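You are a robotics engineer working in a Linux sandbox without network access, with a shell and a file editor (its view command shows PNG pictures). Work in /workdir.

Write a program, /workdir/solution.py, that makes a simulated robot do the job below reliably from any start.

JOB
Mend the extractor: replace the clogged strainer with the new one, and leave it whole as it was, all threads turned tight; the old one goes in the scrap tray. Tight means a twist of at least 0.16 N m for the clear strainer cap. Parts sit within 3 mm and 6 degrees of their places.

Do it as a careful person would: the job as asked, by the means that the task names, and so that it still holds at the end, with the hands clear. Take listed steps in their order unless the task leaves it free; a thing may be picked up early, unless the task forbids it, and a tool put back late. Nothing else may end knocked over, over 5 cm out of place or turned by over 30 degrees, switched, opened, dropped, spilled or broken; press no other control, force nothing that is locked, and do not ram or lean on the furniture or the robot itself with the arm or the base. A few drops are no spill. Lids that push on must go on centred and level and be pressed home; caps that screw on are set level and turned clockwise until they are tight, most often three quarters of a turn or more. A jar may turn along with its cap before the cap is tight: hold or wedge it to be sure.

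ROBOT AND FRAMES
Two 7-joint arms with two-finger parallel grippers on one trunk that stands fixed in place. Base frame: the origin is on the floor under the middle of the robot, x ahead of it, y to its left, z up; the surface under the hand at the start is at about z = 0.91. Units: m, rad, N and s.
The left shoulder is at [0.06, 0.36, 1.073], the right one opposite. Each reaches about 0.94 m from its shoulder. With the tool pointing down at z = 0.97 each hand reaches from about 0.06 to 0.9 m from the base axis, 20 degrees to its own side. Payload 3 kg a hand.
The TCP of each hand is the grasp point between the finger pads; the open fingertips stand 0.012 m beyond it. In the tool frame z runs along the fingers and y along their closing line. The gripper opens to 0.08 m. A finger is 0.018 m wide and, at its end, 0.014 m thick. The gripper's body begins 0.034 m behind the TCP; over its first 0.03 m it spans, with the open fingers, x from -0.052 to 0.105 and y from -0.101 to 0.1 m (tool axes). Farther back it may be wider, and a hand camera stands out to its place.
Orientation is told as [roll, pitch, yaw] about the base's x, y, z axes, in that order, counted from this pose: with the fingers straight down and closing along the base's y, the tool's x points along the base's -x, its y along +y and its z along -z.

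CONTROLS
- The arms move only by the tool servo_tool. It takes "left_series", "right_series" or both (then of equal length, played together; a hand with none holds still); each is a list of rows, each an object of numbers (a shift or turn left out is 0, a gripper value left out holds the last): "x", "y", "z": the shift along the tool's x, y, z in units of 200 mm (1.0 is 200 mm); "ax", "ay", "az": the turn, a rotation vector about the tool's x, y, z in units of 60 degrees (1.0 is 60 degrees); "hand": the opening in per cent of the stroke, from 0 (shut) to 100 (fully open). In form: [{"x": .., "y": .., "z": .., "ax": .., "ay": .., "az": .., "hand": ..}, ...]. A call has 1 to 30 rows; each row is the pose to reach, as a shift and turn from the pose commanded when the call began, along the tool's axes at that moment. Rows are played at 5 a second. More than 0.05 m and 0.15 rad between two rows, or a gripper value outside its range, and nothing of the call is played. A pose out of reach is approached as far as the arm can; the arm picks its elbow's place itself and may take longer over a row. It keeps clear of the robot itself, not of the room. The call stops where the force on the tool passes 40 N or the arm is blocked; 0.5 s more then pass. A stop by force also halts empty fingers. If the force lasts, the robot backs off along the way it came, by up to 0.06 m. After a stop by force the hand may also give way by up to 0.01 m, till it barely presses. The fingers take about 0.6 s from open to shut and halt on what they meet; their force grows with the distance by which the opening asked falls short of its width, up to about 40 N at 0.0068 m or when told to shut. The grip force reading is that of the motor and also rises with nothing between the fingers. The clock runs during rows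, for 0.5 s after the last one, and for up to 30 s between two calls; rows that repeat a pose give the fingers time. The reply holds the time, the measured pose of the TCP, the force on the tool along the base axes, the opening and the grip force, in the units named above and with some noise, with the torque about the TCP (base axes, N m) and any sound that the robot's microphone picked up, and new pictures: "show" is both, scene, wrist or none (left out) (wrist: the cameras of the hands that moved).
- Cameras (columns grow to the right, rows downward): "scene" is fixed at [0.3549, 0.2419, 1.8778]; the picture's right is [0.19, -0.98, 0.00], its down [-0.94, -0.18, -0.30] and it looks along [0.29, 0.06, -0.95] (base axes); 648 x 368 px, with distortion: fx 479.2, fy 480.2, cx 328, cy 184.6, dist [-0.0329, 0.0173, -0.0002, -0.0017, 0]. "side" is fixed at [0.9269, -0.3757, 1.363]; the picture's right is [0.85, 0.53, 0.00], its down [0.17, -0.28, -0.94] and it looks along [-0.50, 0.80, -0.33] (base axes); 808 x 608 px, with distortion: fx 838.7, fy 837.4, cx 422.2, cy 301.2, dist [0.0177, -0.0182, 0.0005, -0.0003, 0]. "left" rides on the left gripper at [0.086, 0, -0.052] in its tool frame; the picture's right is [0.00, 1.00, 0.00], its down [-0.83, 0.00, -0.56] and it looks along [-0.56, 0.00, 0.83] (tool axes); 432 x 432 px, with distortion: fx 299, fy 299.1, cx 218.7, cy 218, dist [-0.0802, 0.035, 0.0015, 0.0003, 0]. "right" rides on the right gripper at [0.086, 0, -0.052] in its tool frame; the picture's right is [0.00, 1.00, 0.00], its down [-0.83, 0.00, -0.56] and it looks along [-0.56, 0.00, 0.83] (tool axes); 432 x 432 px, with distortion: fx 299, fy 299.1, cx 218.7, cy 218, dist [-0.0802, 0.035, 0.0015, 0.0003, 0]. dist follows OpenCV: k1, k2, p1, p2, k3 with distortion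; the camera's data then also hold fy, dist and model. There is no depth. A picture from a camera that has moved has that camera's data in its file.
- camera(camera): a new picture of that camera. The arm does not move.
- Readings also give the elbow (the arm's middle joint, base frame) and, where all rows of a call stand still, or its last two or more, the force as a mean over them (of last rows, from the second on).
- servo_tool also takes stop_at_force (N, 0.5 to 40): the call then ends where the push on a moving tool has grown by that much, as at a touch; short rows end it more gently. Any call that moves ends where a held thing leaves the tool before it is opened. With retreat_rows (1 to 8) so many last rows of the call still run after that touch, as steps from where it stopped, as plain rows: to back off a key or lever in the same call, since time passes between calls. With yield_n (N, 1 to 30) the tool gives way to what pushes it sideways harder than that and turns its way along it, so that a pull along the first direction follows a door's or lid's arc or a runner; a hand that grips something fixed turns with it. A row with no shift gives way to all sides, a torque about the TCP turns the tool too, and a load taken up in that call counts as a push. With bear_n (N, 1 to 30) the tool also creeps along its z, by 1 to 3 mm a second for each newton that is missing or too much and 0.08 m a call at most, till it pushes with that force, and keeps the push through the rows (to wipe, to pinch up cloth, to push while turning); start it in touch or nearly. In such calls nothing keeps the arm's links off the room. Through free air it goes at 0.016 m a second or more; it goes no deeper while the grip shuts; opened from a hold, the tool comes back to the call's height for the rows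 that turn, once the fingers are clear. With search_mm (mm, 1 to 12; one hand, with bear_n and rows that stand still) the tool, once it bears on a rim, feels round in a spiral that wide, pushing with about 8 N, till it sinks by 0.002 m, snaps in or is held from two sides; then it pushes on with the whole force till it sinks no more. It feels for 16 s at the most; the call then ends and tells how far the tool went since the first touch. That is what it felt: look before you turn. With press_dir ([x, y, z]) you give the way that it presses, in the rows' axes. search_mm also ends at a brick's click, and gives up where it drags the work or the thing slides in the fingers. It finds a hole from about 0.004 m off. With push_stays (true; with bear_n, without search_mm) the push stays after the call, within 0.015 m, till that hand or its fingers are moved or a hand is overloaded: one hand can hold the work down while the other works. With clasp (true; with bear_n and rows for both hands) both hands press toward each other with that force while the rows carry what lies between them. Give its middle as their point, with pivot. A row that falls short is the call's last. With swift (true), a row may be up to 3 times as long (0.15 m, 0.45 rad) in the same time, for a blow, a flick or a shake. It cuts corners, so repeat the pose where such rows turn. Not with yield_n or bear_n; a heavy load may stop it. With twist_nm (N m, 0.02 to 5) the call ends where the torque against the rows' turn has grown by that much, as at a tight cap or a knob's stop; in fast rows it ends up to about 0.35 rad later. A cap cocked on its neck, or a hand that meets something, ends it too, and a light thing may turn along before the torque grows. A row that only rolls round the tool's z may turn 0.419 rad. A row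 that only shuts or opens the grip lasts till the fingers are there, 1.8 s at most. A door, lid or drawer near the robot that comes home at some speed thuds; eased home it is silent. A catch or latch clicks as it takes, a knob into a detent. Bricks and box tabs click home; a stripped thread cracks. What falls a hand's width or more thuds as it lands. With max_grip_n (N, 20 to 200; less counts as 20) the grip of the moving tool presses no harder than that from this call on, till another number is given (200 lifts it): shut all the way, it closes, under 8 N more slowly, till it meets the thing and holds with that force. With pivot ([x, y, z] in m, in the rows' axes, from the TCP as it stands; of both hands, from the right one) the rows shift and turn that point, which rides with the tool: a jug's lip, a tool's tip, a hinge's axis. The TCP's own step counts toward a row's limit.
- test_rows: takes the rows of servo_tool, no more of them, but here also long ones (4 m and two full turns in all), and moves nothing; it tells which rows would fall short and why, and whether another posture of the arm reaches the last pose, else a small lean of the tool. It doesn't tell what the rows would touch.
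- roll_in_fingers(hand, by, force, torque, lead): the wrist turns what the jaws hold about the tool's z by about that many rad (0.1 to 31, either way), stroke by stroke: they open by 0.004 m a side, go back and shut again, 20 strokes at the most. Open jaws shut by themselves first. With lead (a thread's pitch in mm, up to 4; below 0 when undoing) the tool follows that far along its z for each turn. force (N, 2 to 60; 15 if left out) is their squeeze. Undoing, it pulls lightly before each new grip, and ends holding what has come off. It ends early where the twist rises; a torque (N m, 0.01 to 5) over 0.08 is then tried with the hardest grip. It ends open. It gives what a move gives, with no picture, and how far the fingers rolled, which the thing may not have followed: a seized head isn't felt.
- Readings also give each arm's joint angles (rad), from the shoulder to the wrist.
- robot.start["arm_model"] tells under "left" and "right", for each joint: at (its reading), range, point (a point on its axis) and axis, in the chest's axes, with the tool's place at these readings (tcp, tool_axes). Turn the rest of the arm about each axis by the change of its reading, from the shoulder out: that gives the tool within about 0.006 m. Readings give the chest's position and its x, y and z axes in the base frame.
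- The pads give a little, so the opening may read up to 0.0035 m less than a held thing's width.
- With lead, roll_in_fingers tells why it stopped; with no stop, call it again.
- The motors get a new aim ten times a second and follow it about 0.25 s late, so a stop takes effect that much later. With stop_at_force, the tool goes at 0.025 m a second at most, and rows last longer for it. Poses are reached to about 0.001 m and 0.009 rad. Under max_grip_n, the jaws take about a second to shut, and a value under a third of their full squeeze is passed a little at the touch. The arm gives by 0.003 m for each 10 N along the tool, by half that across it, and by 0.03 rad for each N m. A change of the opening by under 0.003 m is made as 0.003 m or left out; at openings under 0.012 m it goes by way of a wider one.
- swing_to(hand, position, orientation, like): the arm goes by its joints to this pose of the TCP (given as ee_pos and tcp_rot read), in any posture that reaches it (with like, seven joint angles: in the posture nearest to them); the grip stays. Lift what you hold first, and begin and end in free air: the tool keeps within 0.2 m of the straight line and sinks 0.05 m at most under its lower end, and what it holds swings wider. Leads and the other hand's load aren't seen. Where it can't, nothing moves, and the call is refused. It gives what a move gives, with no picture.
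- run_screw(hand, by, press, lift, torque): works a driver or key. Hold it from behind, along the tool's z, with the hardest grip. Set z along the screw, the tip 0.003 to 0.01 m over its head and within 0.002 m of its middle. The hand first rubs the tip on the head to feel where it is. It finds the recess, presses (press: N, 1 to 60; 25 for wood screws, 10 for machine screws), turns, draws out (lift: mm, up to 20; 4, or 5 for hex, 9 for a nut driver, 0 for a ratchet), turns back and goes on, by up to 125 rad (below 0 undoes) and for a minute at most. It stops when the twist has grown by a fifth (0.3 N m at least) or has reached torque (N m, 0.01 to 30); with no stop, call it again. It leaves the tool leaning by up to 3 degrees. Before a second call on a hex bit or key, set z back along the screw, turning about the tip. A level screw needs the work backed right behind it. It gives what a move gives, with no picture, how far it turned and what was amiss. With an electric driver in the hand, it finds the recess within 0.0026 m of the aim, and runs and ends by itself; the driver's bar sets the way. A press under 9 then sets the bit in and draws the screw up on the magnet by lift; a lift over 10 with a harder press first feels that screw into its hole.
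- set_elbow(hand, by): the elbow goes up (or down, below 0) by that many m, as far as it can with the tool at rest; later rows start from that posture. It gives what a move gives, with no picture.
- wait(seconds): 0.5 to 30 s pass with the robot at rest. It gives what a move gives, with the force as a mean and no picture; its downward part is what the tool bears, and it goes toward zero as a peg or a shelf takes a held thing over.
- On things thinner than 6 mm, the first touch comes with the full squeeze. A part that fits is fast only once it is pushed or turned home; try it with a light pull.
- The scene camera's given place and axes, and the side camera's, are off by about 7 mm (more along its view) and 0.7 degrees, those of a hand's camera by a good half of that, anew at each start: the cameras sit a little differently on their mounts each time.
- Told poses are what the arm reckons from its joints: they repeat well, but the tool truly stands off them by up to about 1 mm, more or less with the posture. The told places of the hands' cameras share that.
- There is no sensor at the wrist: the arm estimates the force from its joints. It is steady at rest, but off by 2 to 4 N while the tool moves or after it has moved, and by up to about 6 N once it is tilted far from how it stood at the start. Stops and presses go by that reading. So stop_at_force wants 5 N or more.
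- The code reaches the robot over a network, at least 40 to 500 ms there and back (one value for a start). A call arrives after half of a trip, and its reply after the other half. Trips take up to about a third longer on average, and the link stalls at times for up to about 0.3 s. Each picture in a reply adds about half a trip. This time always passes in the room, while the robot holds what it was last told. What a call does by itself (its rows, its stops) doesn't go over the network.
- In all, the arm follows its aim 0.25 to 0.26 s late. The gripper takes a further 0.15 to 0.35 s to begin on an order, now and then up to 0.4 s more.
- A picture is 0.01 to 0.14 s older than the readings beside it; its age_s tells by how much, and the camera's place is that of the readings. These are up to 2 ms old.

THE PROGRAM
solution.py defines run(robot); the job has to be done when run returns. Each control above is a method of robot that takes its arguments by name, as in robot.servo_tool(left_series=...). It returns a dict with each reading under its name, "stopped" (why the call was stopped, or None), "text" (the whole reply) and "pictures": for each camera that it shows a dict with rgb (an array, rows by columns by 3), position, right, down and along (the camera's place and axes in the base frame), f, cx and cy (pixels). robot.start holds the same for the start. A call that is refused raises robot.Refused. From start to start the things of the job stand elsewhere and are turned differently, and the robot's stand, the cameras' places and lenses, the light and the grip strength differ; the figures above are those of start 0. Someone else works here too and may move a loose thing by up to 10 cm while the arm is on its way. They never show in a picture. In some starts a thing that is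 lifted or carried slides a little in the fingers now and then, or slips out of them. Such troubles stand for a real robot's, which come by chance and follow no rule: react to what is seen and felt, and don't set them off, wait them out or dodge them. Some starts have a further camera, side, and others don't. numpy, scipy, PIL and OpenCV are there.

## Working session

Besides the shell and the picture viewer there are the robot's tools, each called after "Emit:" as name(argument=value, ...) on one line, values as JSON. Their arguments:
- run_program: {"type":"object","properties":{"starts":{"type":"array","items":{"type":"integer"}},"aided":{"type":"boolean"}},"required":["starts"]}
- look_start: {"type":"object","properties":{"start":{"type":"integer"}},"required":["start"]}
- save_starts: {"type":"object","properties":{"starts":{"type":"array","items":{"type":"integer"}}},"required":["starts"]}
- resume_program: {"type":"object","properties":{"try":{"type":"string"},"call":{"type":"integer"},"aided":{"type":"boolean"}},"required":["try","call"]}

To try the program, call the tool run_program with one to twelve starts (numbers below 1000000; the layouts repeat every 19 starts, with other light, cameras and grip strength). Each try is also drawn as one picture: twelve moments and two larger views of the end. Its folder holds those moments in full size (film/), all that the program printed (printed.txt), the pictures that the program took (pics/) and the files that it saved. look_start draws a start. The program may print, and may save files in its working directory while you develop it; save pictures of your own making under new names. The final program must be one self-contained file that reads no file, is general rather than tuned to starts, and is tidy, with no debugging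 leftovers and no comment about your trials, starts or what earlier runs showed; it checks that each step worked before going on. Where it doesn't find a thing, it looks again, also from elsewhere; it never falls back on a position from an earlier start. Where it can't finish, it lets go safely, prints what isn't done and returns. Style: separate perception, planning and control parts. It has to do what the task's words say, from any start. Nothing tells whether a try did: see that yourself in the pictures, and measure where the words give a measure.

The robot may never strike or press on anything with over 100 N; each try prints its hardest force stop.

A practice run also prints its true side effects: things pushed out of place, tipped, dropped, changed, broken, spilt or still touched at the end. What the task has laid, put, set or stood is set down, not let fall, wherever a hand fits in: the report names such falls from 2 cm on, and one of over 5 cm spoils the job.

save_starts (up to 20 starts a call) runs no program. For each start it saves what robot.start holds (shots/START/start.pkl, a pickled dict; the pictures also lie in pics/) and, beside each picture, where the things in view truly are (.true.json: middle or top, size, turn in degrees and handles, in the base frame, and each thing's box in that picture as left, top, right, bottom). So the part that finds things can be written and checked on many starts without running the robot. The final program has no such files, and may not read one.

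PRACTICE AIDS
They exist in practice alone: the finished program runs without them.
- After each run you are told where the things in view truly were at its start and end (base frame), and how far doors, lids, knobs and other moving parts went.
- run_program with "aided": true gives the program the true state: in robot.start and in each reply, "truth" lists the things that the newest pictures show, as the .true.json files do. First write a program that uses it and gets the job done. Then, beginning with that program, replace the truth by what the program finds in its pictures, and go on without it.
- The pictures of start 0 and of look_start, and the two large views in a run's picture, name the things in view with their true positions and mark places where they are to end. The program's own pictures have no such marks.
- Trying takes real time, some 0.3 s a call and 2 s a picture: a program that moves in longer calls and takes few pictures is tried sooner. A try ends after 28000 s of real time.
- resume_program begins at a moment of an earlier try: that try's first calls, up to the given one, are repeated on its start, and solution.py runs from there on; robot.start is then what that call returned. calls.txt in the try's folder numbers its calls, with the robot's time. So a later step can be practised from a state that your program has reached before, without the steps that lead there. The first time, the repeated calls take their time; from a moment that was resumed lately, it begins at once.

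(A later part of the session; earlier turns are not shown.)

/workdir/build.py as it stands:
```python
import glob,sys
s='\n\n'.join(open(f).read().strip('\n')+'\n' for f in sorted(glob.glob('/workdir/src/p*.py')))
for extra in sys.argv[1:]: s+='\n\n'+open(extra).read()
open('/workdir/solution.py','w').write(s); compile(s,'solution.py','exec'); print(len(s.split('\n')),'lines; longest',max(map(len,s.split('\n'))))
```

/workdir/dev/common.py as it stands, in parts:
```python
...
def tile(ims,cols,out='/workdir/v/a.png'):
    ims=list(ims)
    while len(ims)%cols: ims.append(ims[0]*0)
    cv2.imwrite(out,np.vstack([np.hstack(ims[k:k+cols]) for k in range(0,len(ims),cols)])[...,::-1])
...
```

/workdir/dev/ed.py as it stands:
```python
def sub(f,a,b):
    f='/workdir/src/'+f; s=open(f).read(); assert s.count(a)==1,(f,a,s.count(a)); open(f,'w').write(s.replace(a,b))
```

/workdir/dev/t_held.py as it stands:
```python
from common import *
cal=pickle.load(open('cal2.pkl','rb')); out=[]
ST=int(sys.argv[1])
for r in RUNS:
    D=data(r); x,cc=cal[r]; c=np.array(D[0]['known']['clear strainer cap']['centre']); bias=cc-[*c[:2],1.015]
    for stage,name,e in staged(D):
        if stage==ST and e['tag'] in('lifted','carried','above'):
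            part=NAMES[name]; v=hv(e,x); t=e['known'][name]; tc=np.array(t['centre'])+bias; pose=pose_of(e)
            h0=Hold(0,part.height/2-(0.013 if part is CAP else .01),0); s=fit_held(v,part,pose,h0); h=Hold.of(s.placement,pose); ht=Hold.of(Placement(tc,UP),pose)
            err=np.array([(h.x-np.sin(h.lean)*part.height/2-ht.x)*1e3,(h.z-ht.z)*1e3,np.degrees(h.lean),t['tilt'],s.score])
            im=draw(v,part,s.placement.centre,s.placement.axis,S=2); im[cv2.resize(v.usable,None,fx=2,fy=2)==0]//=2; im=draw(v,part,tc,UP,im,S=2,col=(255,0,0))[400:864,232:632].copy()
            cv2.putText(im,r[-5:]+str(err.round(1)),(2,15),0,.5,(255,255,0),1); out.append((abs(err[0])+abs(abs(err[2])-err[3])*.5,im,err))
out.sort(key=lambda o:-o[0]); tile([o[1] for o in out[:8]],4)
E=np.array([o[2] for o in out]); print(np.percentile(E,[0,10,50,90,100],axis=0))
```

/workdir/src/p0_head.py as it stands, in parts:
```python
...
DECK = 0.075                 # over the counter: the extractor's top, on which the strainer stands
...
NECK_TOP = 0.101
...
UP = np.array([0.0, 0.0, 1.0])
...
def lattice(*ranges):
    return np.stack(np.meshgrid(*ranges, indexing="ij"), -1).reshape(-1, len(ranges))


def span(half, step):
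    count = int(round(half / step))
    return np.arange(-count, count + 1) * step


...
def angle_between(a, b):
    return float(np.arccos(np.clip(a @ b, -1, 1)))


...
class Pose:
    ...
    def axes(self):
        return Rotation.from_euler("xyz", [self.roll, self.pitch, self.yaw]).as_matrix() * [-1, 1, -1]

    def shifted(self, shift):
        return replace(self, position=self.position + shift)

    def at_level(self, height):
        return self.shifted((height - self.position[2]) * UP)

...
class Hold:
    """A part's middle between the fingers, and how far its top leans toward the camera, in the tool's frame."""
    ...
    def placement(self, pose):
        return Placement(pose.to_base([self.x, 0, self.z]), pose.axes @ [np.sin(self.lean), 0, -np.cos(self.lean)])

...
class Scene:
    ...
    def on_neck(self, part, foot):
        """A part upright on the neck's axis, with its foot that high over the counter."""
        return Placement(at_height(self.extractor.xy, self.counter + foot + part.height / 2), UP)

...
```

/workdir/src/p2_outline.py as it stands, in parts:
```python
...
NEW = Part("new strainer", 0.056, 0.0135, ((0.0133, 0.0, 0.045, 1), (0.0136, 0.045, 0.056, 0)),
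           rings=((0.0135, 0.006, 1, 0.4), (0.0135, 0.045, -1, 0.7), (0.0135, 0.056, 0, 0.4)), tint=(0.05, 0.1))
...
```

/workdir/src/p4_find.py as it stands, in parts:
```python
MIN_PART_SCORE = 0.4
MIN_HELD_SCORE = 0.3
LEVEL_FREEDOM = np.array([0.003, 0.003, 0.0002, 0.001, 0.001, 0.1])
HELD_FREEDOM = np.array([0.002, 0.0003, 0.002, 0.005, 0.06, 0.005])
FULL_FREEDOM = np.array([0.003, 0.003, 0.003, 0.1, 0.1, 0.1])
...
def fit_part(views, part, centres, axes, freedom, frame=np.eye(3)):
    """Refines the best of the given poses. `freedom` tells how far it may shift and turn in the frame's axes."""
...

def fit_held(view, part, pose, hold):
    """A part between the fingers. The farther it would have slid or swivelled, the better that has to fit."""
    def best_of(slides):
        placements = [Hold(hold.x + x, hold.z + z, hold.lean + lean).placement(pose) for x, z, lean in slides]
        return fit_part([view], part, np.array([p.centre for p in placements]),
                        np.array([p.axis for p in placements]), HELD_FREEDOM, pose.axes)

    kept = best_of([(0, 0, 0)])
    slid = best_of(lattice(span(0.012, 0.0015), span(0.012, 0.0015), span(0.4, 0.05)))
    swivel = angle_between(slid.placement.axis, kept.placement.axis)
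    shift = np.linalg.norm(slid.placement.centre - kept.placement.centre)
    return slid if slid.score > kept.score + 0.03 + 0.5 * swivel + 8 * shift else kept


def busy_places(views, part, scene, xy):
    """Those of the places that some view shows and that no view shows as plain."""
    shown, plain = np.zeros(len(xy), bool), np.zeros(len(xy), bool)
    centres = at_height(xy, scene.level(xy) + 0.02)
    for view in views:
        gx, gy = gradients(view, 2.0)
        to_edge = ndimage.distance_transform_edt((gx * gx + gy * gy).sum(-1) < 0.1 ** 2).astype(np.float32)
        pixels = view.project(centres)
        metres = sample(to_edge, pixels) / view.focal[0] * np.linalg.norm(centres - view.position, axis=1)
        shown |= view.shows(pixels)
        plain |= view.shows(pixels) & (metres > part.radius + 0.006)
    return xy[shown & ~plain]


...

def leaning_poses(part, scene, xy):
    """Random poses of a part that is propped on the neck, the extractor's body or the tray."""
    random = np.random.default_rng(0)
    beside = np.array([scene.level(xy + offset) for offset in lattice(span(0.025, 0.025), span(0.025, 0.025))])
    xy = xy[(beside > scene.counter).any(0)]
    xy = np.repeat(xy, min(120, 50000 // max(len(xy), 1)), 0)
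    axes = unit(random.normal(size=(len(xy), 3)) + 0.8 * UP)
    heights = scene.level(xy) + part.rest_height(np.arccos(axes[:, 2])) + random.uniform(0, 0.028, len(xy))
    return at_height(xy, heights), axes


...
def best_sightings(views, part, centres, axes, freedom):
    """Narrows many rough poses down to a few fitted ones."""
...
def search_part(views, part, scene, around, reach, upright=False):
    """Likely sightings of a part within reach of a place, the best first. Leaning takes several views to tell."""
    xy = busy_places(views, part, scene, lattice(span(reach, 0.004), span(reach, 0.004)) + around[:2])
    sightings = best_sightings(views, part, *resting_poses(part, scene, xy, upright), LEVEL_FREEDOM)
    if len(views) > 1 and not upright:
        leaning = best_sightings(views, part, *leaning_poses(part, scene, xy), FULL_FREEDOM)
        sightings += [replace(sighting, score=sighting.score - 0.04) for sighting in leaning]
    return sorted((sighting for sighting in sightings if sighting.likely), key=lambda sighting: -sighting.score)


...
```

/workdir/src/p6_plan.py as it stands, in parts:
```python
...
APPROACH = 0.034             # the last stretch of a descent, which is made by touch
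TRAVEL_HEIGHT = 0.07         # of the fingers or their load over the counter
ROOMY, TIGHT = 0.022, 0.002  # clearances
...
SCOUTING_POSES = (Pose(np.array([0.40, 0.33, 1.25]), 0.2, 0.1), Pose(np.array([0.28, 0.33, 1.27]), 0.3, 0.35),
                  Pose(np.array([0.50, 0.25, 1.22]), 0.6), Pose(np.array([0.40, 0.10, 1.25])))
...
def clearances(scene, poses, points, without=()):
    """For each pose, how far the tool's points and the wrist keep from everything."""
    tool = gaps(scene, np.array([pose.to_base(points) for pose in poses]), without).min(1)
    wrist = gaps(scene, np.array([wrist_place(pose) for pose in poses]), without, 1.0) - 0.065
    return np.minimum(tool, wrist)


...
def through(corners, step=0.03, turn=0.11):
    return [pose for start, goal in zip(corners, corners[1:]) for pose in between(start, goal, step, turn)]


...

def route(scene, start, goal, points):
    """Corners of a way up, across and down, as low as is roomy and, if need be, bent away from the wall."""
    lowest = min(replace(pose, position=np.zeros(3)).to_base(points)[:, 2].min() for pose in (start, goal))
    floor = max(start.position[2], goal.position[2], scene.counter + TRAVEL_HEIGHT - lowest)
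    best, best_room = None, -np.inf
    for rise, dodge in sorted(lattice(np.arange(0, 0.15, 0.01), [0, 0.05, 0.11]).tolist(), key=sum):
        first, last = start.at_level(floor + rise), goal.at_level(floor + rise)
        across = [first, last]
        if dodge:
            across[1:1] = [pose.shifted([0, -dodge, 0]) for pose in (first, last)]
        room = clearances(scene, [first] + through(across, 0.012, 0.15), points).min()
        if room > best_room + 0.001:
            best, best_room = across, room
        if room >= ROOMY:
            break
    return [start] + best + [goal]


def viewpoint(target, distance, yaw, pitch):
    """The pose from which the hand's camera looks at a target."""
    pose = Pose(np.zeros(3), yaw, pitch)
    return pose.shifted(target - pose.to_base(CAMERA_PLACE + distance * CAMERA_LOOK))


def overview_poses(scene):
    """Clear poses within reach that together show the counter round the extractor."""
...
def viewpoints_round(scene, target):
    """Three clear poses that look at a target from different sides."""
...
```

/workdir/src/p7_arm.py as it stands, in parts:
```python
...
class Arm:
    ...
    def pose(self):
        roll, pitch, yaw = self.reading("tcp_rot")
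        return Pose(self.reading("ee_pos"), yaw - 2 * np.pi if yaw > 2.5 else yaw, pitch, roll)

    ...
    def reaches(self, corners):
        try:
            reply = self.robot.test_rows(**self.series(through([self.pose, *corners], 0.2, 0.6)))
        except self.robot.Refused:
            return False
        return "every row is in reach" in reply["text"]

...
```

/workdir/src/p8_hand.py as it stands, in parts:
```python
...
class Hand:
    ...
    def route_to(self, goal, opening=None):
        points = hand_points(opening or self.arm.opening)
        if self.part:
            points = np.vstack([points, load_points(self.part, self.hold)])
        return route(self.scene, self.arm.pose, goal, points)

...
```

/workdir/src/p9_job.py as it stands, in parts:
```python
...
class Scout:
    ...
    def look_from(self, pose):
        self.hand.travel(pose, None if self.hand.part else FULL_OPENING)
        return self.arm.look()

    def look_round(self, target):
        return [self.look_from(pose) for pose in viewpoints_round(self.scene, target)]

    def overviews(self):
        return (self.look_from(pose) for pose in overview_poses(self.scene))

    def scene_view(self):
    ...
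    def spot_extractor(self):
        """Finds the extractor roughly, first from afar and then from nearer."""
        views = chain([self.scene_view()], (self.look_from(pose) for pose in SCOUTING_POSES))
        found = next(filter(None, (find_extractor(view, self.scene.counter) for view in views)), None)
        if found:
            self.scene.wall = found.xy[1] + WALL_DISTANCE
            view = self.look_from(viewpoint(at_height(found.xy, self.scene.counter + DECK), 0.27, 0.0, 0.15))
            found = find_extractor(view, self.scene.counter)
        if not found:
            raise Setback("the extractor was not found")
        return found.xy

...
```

Emit:
run_program(starts=[209,210,211,212,213,214])

```text
start 209: the program ran to its end; ended at 700 s after 285 calls; force stops 0; side effects: none; picture: runs/015_start209/film.png
truly, at the start (base frame, m): strainer middle [0.685, 0.184, 0.938], turned 168.0 degrees; clear strainer cap middle [0.68, 0.442, 1.02], turned -90.0 degrees; clogged strainer middle [0.68, 0.442, 1.013], turned -90.0 degrees; scrap top [0.607, 0.327, 0.914], turned 162.0 degrees; dirty beaker middle [0.83, -0.04, 0.946], turned -30.0 degrees; scrap tray middle [0.607, 0.327, 0.922], turned 162.0 degrees
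truly, at the end (base frame, m): strainer middle [0.68, 0.441, 1.013], turned 168.0 degrees; clear strainer cap middle [0.68, 0.441, 1.02], turned 85.0 degrees; clogged strainer middle [0.606, 0.323, 0.942], turned -116.0 degrees; scrap top [0.606, 0.324, 0.914], turned 164.0 degrees; extractor middle [0.68, 0.484, 0.964], turned -90.0 degrees; scrap tray middle [0.606, 0.324, 0.922], turned 164.0 degrees; medium measuring cylinder middle [1.0, 0.23, 1.01], turned -90.0 degrees; top wide drawer middle [0.722, 0.275, 0.752], slid to 0.0 (shut 0.0, open 0.42)
truly, parts that move: kitchen scale tare button slides from 0 (shut) to 2 (open) mm: -0 at the start, -0 to -0 on the way, -0 at the end; top wide drawer slides from 0 (shut) to 420 (open) mm: 0 at the start, 0 to 0 on the way, 0 at the end; middle wide drawer slides from 0 (shut) to 420 (open) mm: 0 at the start, 0 to 0 on the way, 0 at the end
PLAN {0: 0.65, 1: 0.0}
Setback: forced drop.
Setback: forced drop.
The extractor is mended.

start 210: the program ran to its end; ended at 611 s after 267 calls; force stops 0; side effects: none; picture: runs/015_start210/film.png
truly, at the start (base frame, m): strainer middle [0.549, 0.448, 0.938], turned 142.0 degrees; clear strainer cap middle [0.68, 0.392, 1.02], turned -90.0 degrees; clogged strainer middle [0.68, 0.392, 1.013], turned -90.0 degrees; scrap top [0.587, 0.177, 0.914], turned 14.0 degrees; scrap tray middle [0.587, 0.177, 0.922], turned 14.0 degrees; extractor middle [0.68, 0.435, 0.964], turned -90.0 degrees; dirty beaker middle [0.83, -0.09, 0.946], turned -30.0 degrees
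truly, at the end (base frame, m): strainer middle [0.679, 0.392, 1.013], turned 104.0 degrees; clear strainer cap middle [0.679, 0.391, 1.02], turned -39.0 degrees; clogged strainer middle [0.585, 0.177, 0.942], turned -131.0 degrees; scrap top [0.587, 0.177, 0.914], turned 14.0 degrees; extractor middle [0.68, 0.434, 0.964], turned -90.0 degrees; scrap tray middle [0.587, 0.177, 0.922], turned 14.0 degrees; kitchen scale tare button middle [0.964, 0.365, 0.929], slid to -0.0 (shut 0.0, open 0.002); top wide drawer middle [0.721, 0.225, 0.752], slid to 0.0 (shut 0.0, open 0.42); kitchen scale middle [1.05, 0.42, 0.919], turned -90.0 degrees
truly, parts that move: kitchen scale tare button slides from 0 (shut) to 2 (open) mm: -0 at the start, -0 to -0 on the way, -0 at the end; top wide drawer slides from 0 (shut) to 420 (open) mm: 0 at the start, 0 to 0 on the way, 0 at the end; middle wide drawer slides from 0 (shut) to 420 (open) mm: 0 at the start, 0 to 0 on the way, 0 at the end
PLAN {3: 0.0, 2: 0.65}
Setback: forced drop.
Setback: forced drop.
The extractor is mended.

start 211: the program ran to its end; ended at 661 s after 267 calls; force stops 0; side effects: none; picture: runs/015_start211/film.png
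truly, at the start (base frame, m): strainer middle [0.482, 0.391, 0.938], turned -5.0 degrees; clear strainer cap middle [0.63, 0.392, 1.02], turned -90.0 degrees; clogged strainer middle [0.63, 0.392, 1.013], turned -90.0 degrees; scrap top [0.645, 0.255, 0.914], turned -90.0 degrees; extractor middle [0.63, 0.435, 0.964], turned -90.0 degrees; scrap tray middle [0.645, 0.255, 0.922], turned -90.0 degrees; dirty beaker middle [0.78, -0.09, 0.946], turned -30.0 degrees
truly, at the end (base frame, m): strainer middle [0.631, 0.391, 1.013], turned -22.0 degrees; clear strainer cap middle [0.63, 0.392, 1.02], turned -41.0 degrees; clogged strainer middle [0.644, 0.251, 0.942], turned -85.0 degrees; extractor middle [0.63, 0.435, 0.964], turned -90.0 degrees; scrap tray middle [0.645, 0.255, 0.922], turned -90.0 degrees; kitchen scale tare button middle [0.914, 0.365, 0.929], slid to -0.0 (shut 0.0, open 0.002); medium measuring cylinder middle [0.95, 0.18, 1.01], turned -90.0 degrees; top wide drawer middle [0.672, 0.225, 0.752], slid to 0.0 (shut 0.0, open 0.42); kitchen scale middle [1.0, 0.42, 0.919], turned -90.0 degrees
truly, parts that move: kitchen scale tare button slides from 0 (shut) to 2 (open) mm: -0 at the start, -0 to -0 on the way, -0 at the end; middle wide drawer slides from 0 (shut) to 420 (open) mm: 0 at the start, 0 to 0 on the way, 0 at the end; top wide drawer slides from 0 (shut) to 420 (open) mm: 0 at the start, 0 to 0 on the way, 0 at the end
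PLAN {1: 0.0, 2: 0.65}
Setback: forced drop.
Setback: forced drop.
The extractor is mended.

start 212: the program ran to its end; ended at 616 s after 314 calls; force stops 0; side effects: none; picture: runs/015_start212/film.png
truly, at the start (base frame, m): strainer middle [0.701, 0.129, 0.938], turned -168.0 degrees; clear strainer cap middle [0.78, 0.392, 1.02], turned -90.0 degrees; clogged strainer middle [0.78, 0.392, 1.013], turned -90.0 degrees; scrap top [0.772, 0.262, 0.914], turned 141.0 degrees
truly, at the end (base frame, m): strainer middle [0.701, 0.129, 0.938], turned -168.0 degrees; clear strainer cap middle [0.656, 0.325, 0.935], turned -89.0 degrees; clogged strainer middle [0.707, 0.196, 0.938], turned -112.0 degrees; scrap top [0.773, 0.262, 0.914], turned 141.0 degrees; scrap tray middle [0.773, 0.262, 0.922], turned 141.0 degrees; extractor middle [0.78, 0.435, 0.964], turned -90.0 degrees; top wide drawer middle [0.822, 0.225, 0.752], slid to 0.0 (shut 0.0, open 0.42); dirty beaker middle [0.93, -0.09, 0.946], turned -30.0 degrees; medium measuring cylinder middle [1.1, 0.18, 1.01], turned -90.0 degrees; kitchen scale tare button middle [1.064, 0.365, 0.929], slid to -0.0 (shut 0.0, open 0.002)
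truly, parts that move: kitchen scale tare button slides from 0 (shut) to 2 (open) mm: -0 at the start, -0 to -0 on the way, -0 at the end; top wide drawer slides from 0 (shut) to 420 (open) mm: 0 at the start, 0 to 0 on the way, 0 at the end; middle wide drawer slides from 0 (shut) to 420 (open) mm: 0 at the start, 0 to 0 on the way, 0 at the end
PLAN {1: 0.0, 2: 0.0}
Setback: the fingers can't get round the cap.
Setback: the cap is not where it was.
Setback: forced drop.
Setback: something is under the clogged strainer.
Setback: something is under the clogged strainer.
Setback: something is under the clogged strainer.
Setback: something is under the clogged strainer.
Setback: something is under the clogged strainer.
Setback: something is under the clogged strainer.
Setback: something is under the clogged strainer.
Setback: something is under the clogged strainer.
Setback: something is under the clogged strainer.
Setback: something is under the clogged strainer.
Setback: something is under the clogged strainer.
Setback: something is under the clogged strainer.
Not done: putting the clogged strainer in the tray; putting the new strainer in; screwing the cap on.

start 213: the program ran to its end; ended at 1531 s after 396 calls; force stops 0; side effects: ex cap on the floor; picture: runs/015_start213/film.png
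truly, at the start (base frame, m): strainer middle [0.584, 0.279, 0.938], turned 154.0 degrees; clear strainer cap middle [0.73, 0.392, 1.02], turned -90.0 degrees; clogged strainer middle [0.73, 0.392, 1.013], turned -90.0 degrees; scrap top [0.708, 0.274, 0.914], turned -88.0 degrees; scrap tray middle [0.708, 0.274, 0.922], turned -88.0 degrees
truly, at the end (base frame, m): strainer middle [0.584, 0.279, 0.938], turned 154.0 degrees; clear strainer cap middle [0.157, 0.261, 0.025], turned -88.0 degrees; clogged strainer middle [0.73, 0.392, 1.013], turned -90.0 degrees; scrap top [0.708, 0.274, 0.914], turned -88.0 degrees; dirty beaker middle [0.88, -0.09, 0.946], turned -30.0 degrees; medium measuring cylinder middle [1.05, 0.18, 1.01], turned -90.0 degrees; scrap tray middle [0.708, 0.274, 0.922], turned -88.0 degrees
truly, parts that move: kitchen scale tare button slides from 0 (shut) to 2 (open) mm: -0 at the start, -0 to -0 on the way, -0 at the end; top wide drawer slides from 0 (shut) to 420 (open) mm: 0 at the start, 0 to 0 on the way, 0 at the end
PLAN {2: 1.0, 0: 0.25}
Setback: forced drop.
Setback: the cap was not found.
Setback: the arm stopped: the way is out of reach.
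Setback: the arm stopped: the way is out of reach.
Setback: the cap was not found.
Setback: the cap was not found.
Setback: the fingers can't get round the cap.
Setback: the cap was not found.
Setback: the cap was not found.
Setback: the cap was not found.
Not done: taking the cap off; putting the clogged strainer in the tray; putting the new strainer in; screwing the cap on.

start 214: the program ran to its end; ended at 762 s after 263 calls; force stops 0; side effects: none; picture: runs/015_start214/film.png
truly, at the start (base frame, m): strainer middle [0.602, 0.133, 0.938], turned -169.0 degrees; clear strainer cap middle [0.73, 0.392, 1.02], turned -90.0 degrees; clogged strainer middle [0.73, 0.392, 1.013], turned -90.0 degrees; scrap top [0.706, 0.223, 0.914], turned 16.0 degrees
truly, at the end (base frame, m): strainer middle [0.692, 0.201, 0.927], turned 80.0 degrees; clear strainer cap middle [0.609, 0.319, 0.935], turned -107.0 degrees; clogged strainer middle [0.707, 0.226, 0.942], turned -132.0 degrees; scrap top [0.706, 0.223, 0.914], turned 17.0 degrees; scrap tray middle [0.706, 0.223, 0.922], turned 17.0 degrees; extractor middle [0.73, 0.435, 0.964], turned -90.0 degrees; dirty beaker middle [0.88, -0.09, 0.946], turned -30.0 degrees; medium measuring cylinder middle [1.05, 0.18, 1.01], turned -90.0 degrees; top wide drawer middle [0.772, 0.225, 0.752], slid to 0.0 (shut 0.0, open 0.42); kitchen scale tare button middle [1.014, 0.365, 0.929], slid to -0.0 (shut 0.0, open 0.002)
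truly, parts that move: kitchen scale tare button slides from 0 (shut) to 2 (open) mm: -0 at the start, -0 to -0 on the way, -0 at the end; top wide drawer slides from 0 (shut) to 420 (open) mm: 0 at the start, 0 to 0 on the way, 0 at the end; middle wide drawer slides from 0 (shut) to 420 (open) mm: 0 at the start, 0 to 0 on the way, 0 at the end
PLAN {3: 0.65, 2: 0.45}
Setback: forced drop.
Setback: the fingers can't get round the new strainer.
Setback: the fingers can't get round the new strainer.
Setback: the fingers can't get round the new strainer.
Setback: the fingers can't get round the new strainer.
Setback: the fingers can't get round the new strainer.
Setback: the fingers can't get round the new strainer.
Setback: the fingers can't get round the new strainer.
Setback: the fingers can't get round the new strainer.
Setback: the fingers can't get round the new strainer.
Setback: the fingers can't get round the new strainer.
Setback: the fingers can't get round the new strainer.
Not done: putting the new strainer in; screwing the cap on.
```

```bash
cd /workdir; cat > dev/lg.sh <<'E'
#!/bin/bash
# usage: lg.sh run from_pattern nlines
sed -n "/$2/,\$p" /workdir/runs/$1/log.txt | grep -v "regrip_cap\|cap_is_free" | sed 's/; the commanded pose.*\] P/ P/; s/the force on the tool changed by as much as was asked/touch/; s/(left hand)//; s/  */ /g' | cut -c1-${4:-210} | head -$3
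E
chmod +x dev/lg.sh; dev/lg.sh 015_start212 calibrate_mount 62
```

```text
 29.9 calibrate_mount -> [2: [-0.0031 0.0007 -0.0025 -0.0058 0.0013 0.0119] S(0.86 [0.7793 0.3926 1.0144] tilt 0 az 0)] (11s)
 29.9 turn_extractor -> Footprint(xy=array([0.7793, 0.3926]), yaw=np.float64(1.56)) (0s)
 42.3 find_tray -> None (0s)
 45.3 find_tray -> Footprint(xy=array([0.7707, 0.2635]), yaw=np.float64(2.4450000000000003)) (0s)
 45.3 search_part new strainer -> [0: ] (7s)
 45.3 search_part new strainer -> [6: S(0.87 [0.6997 0.1296 0.9373] tilt 0 az 104) S(0.58 [1.108 0.1808 0.9372] tilt 0 az 11)] (2s)
 45.3 grasps cap -> [112: P([0.7793 0.3926 1.0334] y1.50 p0.00) P([0.7793 0.3926 1.0334] y-1.50 p0.00)] (1s)
 45.3 first_reached -> None | P([0.6322 0.2628 1.2296] y-0.00 p0.20) w 0.0800 F [0.8 0.6 1.5] Tz 0.07 (10s)
 45.3 grasps cap -> [113: P([0.7793 0.3926 1.0334] y1.60 p0.00) P([0.7793 0.3926 1.0334] y-1.60 p0.00)] (1s)
 45.3 first_reached -> None | P([0.6322 0.2628 1.2296] y-0.00 p0.20) w 0.0800 F [0.8 0.6 1.5] Tz 0.07 (6s)
 61.5 recover -> None | P([0.6323 0.2628 1.2297] y-0.00 p0.20) w 0.0800 F [0.9 0.7 1.6] Tz 0.08 (1s)
 63.3 find_extractor -> Footprint(xy=array([0.776 , 0.3896]), yaw=np.float64(1.555)) (1s)
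 63.3 find_tray -> Footprint(xy=array([0.7708, 0.2633]), yaw=np.float64(2.4450000000000003)) (0s)
 79.1 search_part cap -> [4: S(0.54 [0.78 0.3926 1.0187] tilt 16 az -45) S(0.53 [0.7796 0.3914 1.0196] tilt 19 az 100)] (20s)
 79.1 grasps cap -> [3: P([0.7828 0.3899 1.0333] y-0.78 p0.10) P([0.7828 0.3899 1.0333] y-0.78 p-0.20)] (0s)
 79.1 first_reached -> P([0.7828 0.3899 1.0333] y-0.78 p0.10) | P([0.7846 0.3675 1.1237] y1.79 p0.00) w 0.0800 F [ 2.7 -0.3 0.1] Tz 0.03 (11s)
 106.6 fit_near cap -> S(0.74 [0.7793 0.3927 1.0187] tilt 16 az -36) (0s)
 109.3 fit_near cap -> S(0.60 [0.7785 0.3931 1.0194] tilt 16 az -41) (0s)
 116.7 fit_near cap -> S(0.38 [0.7766 0.3933 1.0198] tilt 16 az -40) (0s)
 119.7 recover -> None | P([0.7813 0.3904 1.0341] y-0.78 p0.10) w 0.0739 F [1.2 0.4 1.7] Tz 0.18 (2s)
 122.5 find_extractor -> None (0s)
 122.5 find_tray -> Footprint(xy=array([0.7718, 0.2635]), yaw=np.float64(2.4450000000000003)) (0s)
 136.4 search_part cap -> [5: S(0.63 [0.779 0.3923 1.0199] tilt 1 az 70) S(0.46 [0.7792 0.3925 1.006 ] tilt 0 az -121)] (21s)
 136.4 grasps cap -> [113: P([0.7791 0.3925 1.0339] y1.50 p0.00) P([0.7791 0.3925 1.0339] y-1.50 p0.00)] (1s)
 136.4 first_reached -> P([0.7791 0.3925 1.0339] y1.50 p0.00) | P([0.785 0.3677 1.1232] y1.80 p0.00) w 0.0800 F [0.2 0.4 1.2] Tz 0.02 (11s)
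 160.1 fit_near cap -> S(0.70 [0.7791 0.3922 1.0198] tilt 1 az 70) (0s)
 162.7 fit_near cap -> S(0.73 [0.7793 0.3921 1.0201] tilt 1 az 71) (0s)
 171.1 fit_near cap -> S(0.78 [0.7794 0.3918 1.0201] tilt 1 az 70) (0s)
 175.3 grip cap -> None | P([0.7803 0.3924 1.0348] y1.50 p0.00) w 0.0493 F [1. 0.1 0.5] Tz 0.10 hold 0.0004 0.0147 -0.017 foot 0.0857 (5s)
 282.8 lift -> None | P([0.7804 0.3918 1.0781] y1.50 p0.00) w 0.0496 F [ 0.6 -0.1 -0.3] Tz -0.06 hold 0.0000 0.0140 0.000 foot 0.1297 (5s)
 282.8 free_spots cap -> [8: [0.6553 0.3246] [0.6473 0.3766]] (0s)
 282.8 set_down_poses cap -> [48: P([0.6553 0.3246 0.9484] y0.60 p0.00) P([0.6473 0.2726 0.9484] y0.20 p0.00)] (1s)
 282.8 first_reached -> P([0.6553 0.3246 0.9484] y0.60 p0.00) | P([0.7804 0.3918 1.0781] y1.50 p0.00) w 0.0496 F [ 0.6 -0.1 -0.3] Tz -0.06 hold 0.0000 0.0140 0.000 foot 0.1297 (1s)
 287.9 fit_held cap -> S(0.84 [0.6547 0.3243 0.9685] tilt 0 az -178) (1s)
 287.9 check_hold -> view | P([0.6553 0.3241 0.9821] y0.60 p-0.00) w 0.0496 F [0.8 0.9 0.1] Tz 0.08 hold 0.0000 0.0140 0.000 foot 0.0337 (2s)
 296.6 stop stopped in row 21 : touch P([0.6558 0.3252 0.9481] y0.60 p0.00) [2.2 0.3 0.8]
 296.6 lower -> -0.0003 | P([0.6558 0.3252 0.9481] y0.60 p0.00) w 0.0496 F [2.2 0.3 0.8] Tz 0.12 hold 0.0000 0.0140 0.000 foot -0.0003 (17s)
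 299.7 release -> None | P([0.6551 0.3249 1.0028] y0.60 p0.00) w 0.0736 F [1.2 0.6 0.6] Tz 0.04 (3s)
 299.7 fit_near cap -> S(0.82 [0.6546 0.3253 0.9341] tilt 0 az -69) (0s)
 299.7 grasps clogged strainer -> [113: P([0.7793 0.3926 1.0294] y0.90 p0.00) P([0.7793 0.3926 1.0294] y1.20 p0.00)] (1s)
 299.7 first_reached -> P([0.7793 0.3926 1.0294] y0.90 p0.00) | P([0.6551 0.3249 1.0028] y0.60 p0.00) w 0.0736 F [1.2 0.6 0.6] Tz 0.04 (1s)
 304.7 fit_near clogged strainer -> S(0.71 [0.779 0.3919 1.0131] tilt 0 az 38) (0s)
 307.3 fit_near clogged strainer -> S(0.57 [0.7786 0.3912 1.0131] tilt 0 az 46) (0s)
 316.8 fit_near clogged strainer -> S(0.53 [0.7802 0.3938 1.0116] tilt 0 az 54) (0s)
 320.5 grip clogged strainer -> None | P([0.7787 0.3907 1.0301] y0.90 p0.00) w 0.0269 F [2.1 0.8 0.3] Tz 0.00 hold -0.0003 0.0170 0.002 foot 0.0757 (4s)
 324.1 lift -> None | P([0.7789 0.3905 1.0636] y0.90 p0.00) w 0.0269 F [1.9 0.7 0.6] Tz -0.04 hold -0.0003 0.0170 0.002 foot 0.1092 (4s)
 326.0 FORCED DROP clogged strainer 0.0 P([0.779 0.3905 1.0636] y0.90 p0.00)
 332.0 recover -> None | P([0.779 0.3905 1.0636] y0.90 p0.00) w 0.0506 F [1.7 0.9 0.8] Tz -0.04 (3s)
 335.1 find_extractor -> Footprint(xy=array([0.782, 0.392]), yaw=np.float64(1.5730000000000002)) (0s)
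 335.1 find_tray -> None (0s)
 350.0 search_part clogged strainer -> [6: S(0.68 [0.7787 0.3918 1.0124] tilt 1 az 69) S(0.61 [0.7824 0.3881 1.0133] tilt 13 az 130)] (28s)
 350.0 grasps clogged strainer -> [114: P([0.7789 0.3922 1.0294] y0.90 p0.00) P([0.7789 0.3922 1.0294] y1.20 p0.00)] (1s)
 350.0 first_reached -> P([0.7789 0.3922 1.0294] y0.90 p0.00) | P([0.7856 0.3652 1.1121] y1.80 p0.00) w 0.0797 F [0.7 0.6 1.5] Tz 0.04 (12s)
 375.5 fit_near clogged strainer -> S(0.69 [0.7791 0.3918 1.0124] tilt 1 az 70) (0s)
 378.1 fit_near clogged strainer -> S(0.58 [0.7784 0.3911 1.0124] tilt 1 az 68) (1s)
 387.8 fit_near clogged strainer -> S(0.55 [0.7805 0.3937 1.0118] tilt 1 az 122) (1s)
 391.9 grip clogged strainer -> None | P([0.7785 0.3913 1.0287] y0.90 p-0.00) w 0.0266 F [2.9 1. 0.6] Tz 0.01 hold 0.0003 0.0163 -0.023 foot 0.0750 (4s)
 395.4 lift -> None | P([0.7783 0.3914 1.0624] y0.90 p-0.00) w 0.0266 F [ 1.7 1.1 -0.7] Tz -0.15 hold 0.0003 0.0163 -0.023 foot 0.1087 (5s)
 398.0 fit_held clogged strainer -> S(0.62 [0.7665 0.2568 1.0588] tilt 17 az -123) (2s)
 398.0 check_hold -> view | P([0.772 0.2629 1.069 ] y0.90 p-0.00) w 0.0266 F [1.4 1.4 0.8] Tz -0.05 hold 0.0082 0.0102 0.294 foot 0.1214 (3s)
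 398.0 find_tray -> Footprint(xy=array([0.7706, 0.2631]), yaw=np.float64(2.4450000000000003)) (0s)
 398.0 set_down_poses clogged strainer -> [14: P([0.7634 0.255 0.9487] y-2.30 p0.29) P([0.7746 0.2732 0.9487] y1.20 p0.29)] (0s)
```

```bash
cd /workdir; dev/lg.sh 015_start214 FORCED 16; echo; dev/lg.sh 015_start213 FORCED 40 170
```

```text
 245.5 FORCED DROP new strainer 0.45 P([0.6666 0.2621 1.0901] y0.20 p-0.01)
 251.3 recover -> None | P([0.6659 0.2617 1.0899] y0.20 p-0.00) w 0.0510 F [ 0. -0.7 0.4] Tz -0.05 (2s)
 254.9 find_extractor -> Footprint(xy=array([0.726 , 0.3871]), yaw=np.float64(1.555)) (0s)
 254.9 find_tray -> Footprint(xy=array([0.7043, 0.221 ]), yaw=np.float64(0.28300000000000003)) (0s)
 267.7 search_part new strainer -> [6: S(0.67 [0.6911 0.2003 0.9277] tilt 90 az -10) S(0.62 [0.6907 0.2003 0.9279] tilt 90 az 170)] (30s)
 306.1 search_part new strainer -> [7: S(0.74 [0.6911 0.2006 0.928 ] tilt 90 az -10) S(0.70 [0.6912 0.2006 0.9281] tilt 91 az -9)] (21s)
 306.1 grasps new strainer -> [0: ] (0s)
 306.1 first_reached -> None | P([0.6971 0.1746 1.042 ] y1.80 p-0.00) w 0.0801 F [-0.7 0.6 0.7] Tz -0.06 (0s)
 306.1 grasps new strainer -> [0: ] (0s)
 306.1 first_reached -> None | P([0.6971 0.1746 1.042 ] y1.80 p-0.00) w 0.0801 F [-0.7 0.6 0.7] Tz -0.06 (0s)
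 306.1 end_grasps new strainer -> [0: ] (0s)
 306.1 first_reached -> None | P([0.6971 0.1746 1.042 ] y1.80 p-0.00) w 0.0801 F [-0.7 0.6 0.7] Tz -0.06 (0s)
 306.1 end_grasps new strainer -> [0: ] (0s)
 306.1 first_reached -> None | P([0.6971 0.1746 1.042 ] y1.80 p-0.00) w 0.0801 F [-0.7 0.6 0.7] Tz -0.06 (0s)
 327.0 recover -> None | P([0.6971 0.1746 1.0421] y1.80 p-0.00) w 0.0801 F [-0.7 0.6 0.6] Tz -0.06 (12s)
 333.6 find_extractor -> Footprint(xy=array([0.7285, 0.3888]), yaw=np.float64(1.5730000000000002)) (1s)

 172.2 FORCED DROP cap 0.25 P([0.6742 0.3925 1.0922] y0.86 p0.00)
 173.8 stop None ['heard: thud, thud'] P([0.6742 0.3925 1.0922] y0.86 p0.00) [ 1.4 -0.1 0.4]
 173.8 lower SETBACK forced drop
 177.7 recover -> None | P([0.6742 0.3925 1.0922] y0.86 p0.00) w 0.0741 F [ 1.8 -0.1 0.4] Tz 0.07 (3s)
 182.1 find_extractor -> Footprint(xy=array([0.7318, 0.3884]), yaw=np.float64(1.555)) (1s)
 182.1 find_tray -> Footprint(xy=array([0.7071, 0.2736]), yaw=np.float64(1.6)) (0s)
 196.9 search_part cap -> [1: S(0.41 [0.6895 0.2922 0.9438] tilt 90 az -1)] (25s)
 235.6 search_part cap -> [0: ] (25s)
 235.6 search_part cap -> [8: S(0.69 [0.7272 0.3928 1.0102] tilt 90 az 41) S(0.61 [0.7291 0.3842 1.0106] tilt 90 az 9)] (17s)
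 283.2 search_part cap -> [1: S(0.40 [0.6937 0.2923 0.9453] tilt 105 az 2)] (24s)
 321.9 search_part cap -> [0: ] (26s)
 362.0 search_part cap -> [0: ] (42s)
 384.7 find_tray -> None (0s)
 384.7 search_part cap -> [7: S(0.49 [0.7265 0.3882 1.0103] tilt 90 az 154) S(0.48 [0.7316 0.3886 1.01 ] tilt 0 az -156)] (6s)
 392.2 find_tray -> None (0s)
 392.2 search_part cap -> [7: S(0.49 [0.7326 0.3888 1.0106] tilt 0 az -153) S(0.48 [0.7295 0.3912 1.0105] tilt 90 az 133)] (7s)
 399.8 find_tray -> None (0s)
 399.8 search_part cap -> [7: S(0.50 [0.733 0.3887 1.0108] tilt 0 az -139) S(0.48 [0.7298 0.3911 1.0099] tilt 90 az 134)] (8s)
 411.3 find_tray -> Footprint(xy=array([0.7104, 0.2739]), yaw=np.float64(1.618)) (0s)
 411.3 search_part cap -> [0: ] (6s)
 419.2 recover -> None | P([0.7518 0.1425 1.1918] y-0.00 p-0.10) w 0.0800 F [ 0.8 -1.1 0.5] Tz 0.09 (5s)
 422.2 find_extractor -> Footprint(xy=array([0.7284, 0.3879]), yaw=np.float64(1.555)) (1s)
 422.2 find_tray -> Footprint(xy=array([0.7074, 0.2736]), yaw=np.float64(1.6)) (0s)
 437.1 search_part cap -> [1: S(0.41 [0.6895 0.2924 0.9439] tilt 90 az -1)] (23s)
 475.5 search_part cap -> [0: ] (20s)
 475.5 search_part cap -> [6: S(0.70 [0.7311 0.3907 1.0095] tilt 90 az 27) S(0.53 [0.7858 0.4152 0.9353] tilt 90 az 27)] (9s)
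 521.1 search_part cap -> [0: ] (21s)
 558.8 search_part cap -> [1: S(0.40 [0.7269 0.2984 0.9419] tilt 101 az -176)] (23s)
 596.2 search_part cap -> [0: ] (20s)
 617.2 stop the way is out of reach [] P([0.743 0.2242 1.1649] y1.80 p-0.50) [ 1.6 -0.7 -0.1]
 619.2 recover -> None | P([0.7428 0.224 1.1646] y1.80 p-0.50) w 0.0800 F [ 1.7 -0.6 -0.4] Tz 0.14 (1s)
 620.3 find_extractor -> Footprint(xy=array([0.7334, 0.3931]), yaw=np.float64(1.499)) (0s)
 620.3 find_tray -> Footprint(xy=array([0.7098, 0.2741]), yaw=np.float64(1.6540000000000001)) (0s)
 638.6 search_part cap -> [1: S(0.41 [0.6905 0.2887 0.9397] tilt 90 az -0)] (22s)
 677.1 search_part cap -> [0: ] (21s)
 677.1 search_part cap -> [8: S(0.61 [0.7134 0.5549 0.9352] tilt 0 az -133) S(0.58 [0.7137 0.5469 0.9353] tilt 90 az 96)] (8s)
 715.3 search_part cap -> [0: ] (20s)
 753.0 search_part cap -> [0: ] (32s)
 776.3 stop the way is out of reach [] P([0.7865 0.2148 1.11 ] y1.80 p-0.25) [1.2 0.7 1.4]
 778.4 recover -> None | P([0.7857 0.2159 1.1099] y1.80 p-0.25) w 0.0800 F [0.3 0.4 0.5] Tz 0.16 (1s)
```

```bash
cd /workdir; python3 - <<'E'
import sys; sys.path.insert(0,'dev')
from ed import sub
s=open('src/p4_find.py').read()
a=s.index('def fit_held'); b=s.index('def busy_places')
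s=s[:a]+'''def fit_held(view, part, pose, hold):
    """A part between the fingers. The farther it would have slid or swivelled, the better that has to fit."""
    expected = hold.placement(pose)

    def best_within(shift, swivel):
        slides = lattice(span(shift, 0.0015), span(shift, 0.0015), span(swivel, 0.05))
        placements = [Hold(hold.x + x, hold.z + z, hold.lean + lean).placement(pose) for x, z, lean in slides]
        return fit_part([view], part, np.array([p.centre for p in placements]),
                        np.array([p.axis for p in placements]), HELD_FREEDOM, pose.axes)

    def merit(sighting):
        return (sighting.score - 0.6 * angle_between(sighting.placement.axis, expected.axis)
                - 12 * np.linalg.norm(sighting.placement.centre - expected.centre))

    return max((best_within(*reach) for reach in ((0, 0), (0.003, 0), (0.006, 0.15), (0.012, 0.4))), key=merit)


'''+s[b:]
open('src/p4_find.py','w').write(s)
sub('p4_find.py','''def leaning_poses(''','''def neck_poses(part, scene, xy):
    """The upright poses of a part in or on the neck, if that is among the places."""
    if not (np.linalg.norm(xy - scene.extractor.xy, axis=1) < 0.01).any():
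        return [], []
    offsets = lattice(span(0.006, 0.003), span(0.006, 0.003), np.arange(0, NECK_TOP - DECK + 0.001, 0.002))
    return scene.on_neck(part, DECK).centre + offsets, np.tile(UP, (len(offsets), 1))


def leaning_poses(''')
sub('p4_find.py','''    if len(views) > 1 and not upright:
''','''    if len(views) > 1 and not upright:
        sightings += best_sightings(views, part, *neck_poses(part, scene, xy), UPRIGHT_FREEDOM)
''')
sub('p4_find.py','HELD_FREEDOM =','UPRIGHT_FREEDOM = np.array([0.003, 0.003, 0.003, 0.001, 0.001, 0.1])\nHELD_FREEDOM =')
sub('p4_find.py','MIN_PART_SCORE = 0.4\n','MIN_PART_SCORE = 0.4         # where a part is expected\nMIN_FOUND_SCORE = 0.47       # where it is sought\n')
sub('p4_find.py','''    return sorted((sighting for sighting in sightings if sighting.likely), key=lambda sighting: -sighting.score)''',
'''    return sorted((one for one in sightings if one.score > MIN_FOUND_SCORE), key=lambda one: -one.score)''')

s=open('src/p6_plan.py').read()
a=s.index('def route('); b=s.index('def viewpoint(')
s=s[:a]+'''def route(scene, start, goal, points):
    """Corners of a way up, across and down, as low as is roomy and, if need be, bent away from the wall."""
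    def raised(pose, rise):
        floor = scene.counter + TRAVEL_HEIGHT - (points @ pose.axes[2]).min()
        return pose.at_level(max(pose.position[2], floor + rise))

    best, best_room = None, -np.inf
    for rise, dodge in sorted(lattice(np.arange(0, 0.22, 0.01), [0, 0.05, 0.11]).tolist(), key=sum):
        across = [raised(start, rise), raised(goal, rise)]
        if dodge:
            across[1:1] = [pose.shifted([0, -dodge, 0]) for pose in across]
        room = clearances(scene, across[:1] + through(across, 0.012, 0.15), points).min()
        if room > best_room + 0.001:
            best, best_room = across, room
        if room >= ROOMY:
            break
    return [start] + best + [goal]


'''+s[b:]
open('src/p6_plan.py','w').write(s)
sub('p6_plan.py','TRAVEL_HEIGHT = 0.07 ','TRAVEL_HEIGHT = 0.06 ')
sub('p9_job.py','''        return [self.look_from(pose) for pose in viewpoints_round(self.scene, target)]
''','''        return list(self.views_from(viewpoints_round(self.scene, target)))
''')
sub('p9_job.py','''        return (self.look_from(pose) for pose in overview_poses(self.scene))
''','''        return self.views_from(overview_poses(self.scene))
''')
sub('p9_job.py','''    def look_round(self''','''    def views_from(self, poses):
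        return (self.look_from(pose) for pose in poses if self.arm.reaches(self.hand.route_to(pose)))

    def look_round(self''')
sub('p9_job.py','(self.look_from(pose) for pose in SCOUTING_POSES))','self.views_from(SCOUTING_POSES))')
E
cd dev; for s in 0 1 2 3; do python3 t_held.py $s; done
```

```text
[[ -1.57 -60.12  -1.33   0.     0.03]
 [ -0.58  -1.36  -0.89   0.     0.5 ]
 [  0.09   0.07  -0.43   0.     0.6 ]
 [  0.82   0.66   0.34   1.     0.69]
 [ 11.61   1.78   4.83  19.     0.72]]
[[-1.47 -4.46 -1.66  0.    0.47]
 [-1.31 -1.06 -1.42  0.    0.54]
 [-0.65  0.71 -0.91  0.    0.65]
 [ 0.73  1.45  1.08  1.    0.67]
 [ 1.7   1.76  4.    1.    0.68]]
[[-1.17 -0.75 -1.67  0.    0.5 ]
 [-1.01 -0.11 -1.46  0.    0.62]
 [-0.4   0.55 -1.01  0.    0.72]
 [ 0.19  1.2  -0.32  1.    0.74]
 [ 0.51  1.59  1.01  1.    0.76]]
[[-1.19 -2.27 -2.26  0.    0.42]
 [-0.59 -0.72 -0.66  0.    0.46]
 [ 0.05  0.04 -0.11  0.    0.56]
 [ 0.7   0.65  0.72  1.    0.67]
 [ 1.21  1.04  2.19  1.    0.75]]
```

```bash
cd /workdir; python3 build.py dev/trace.py
```

```text
1695 lines; longest 235
```

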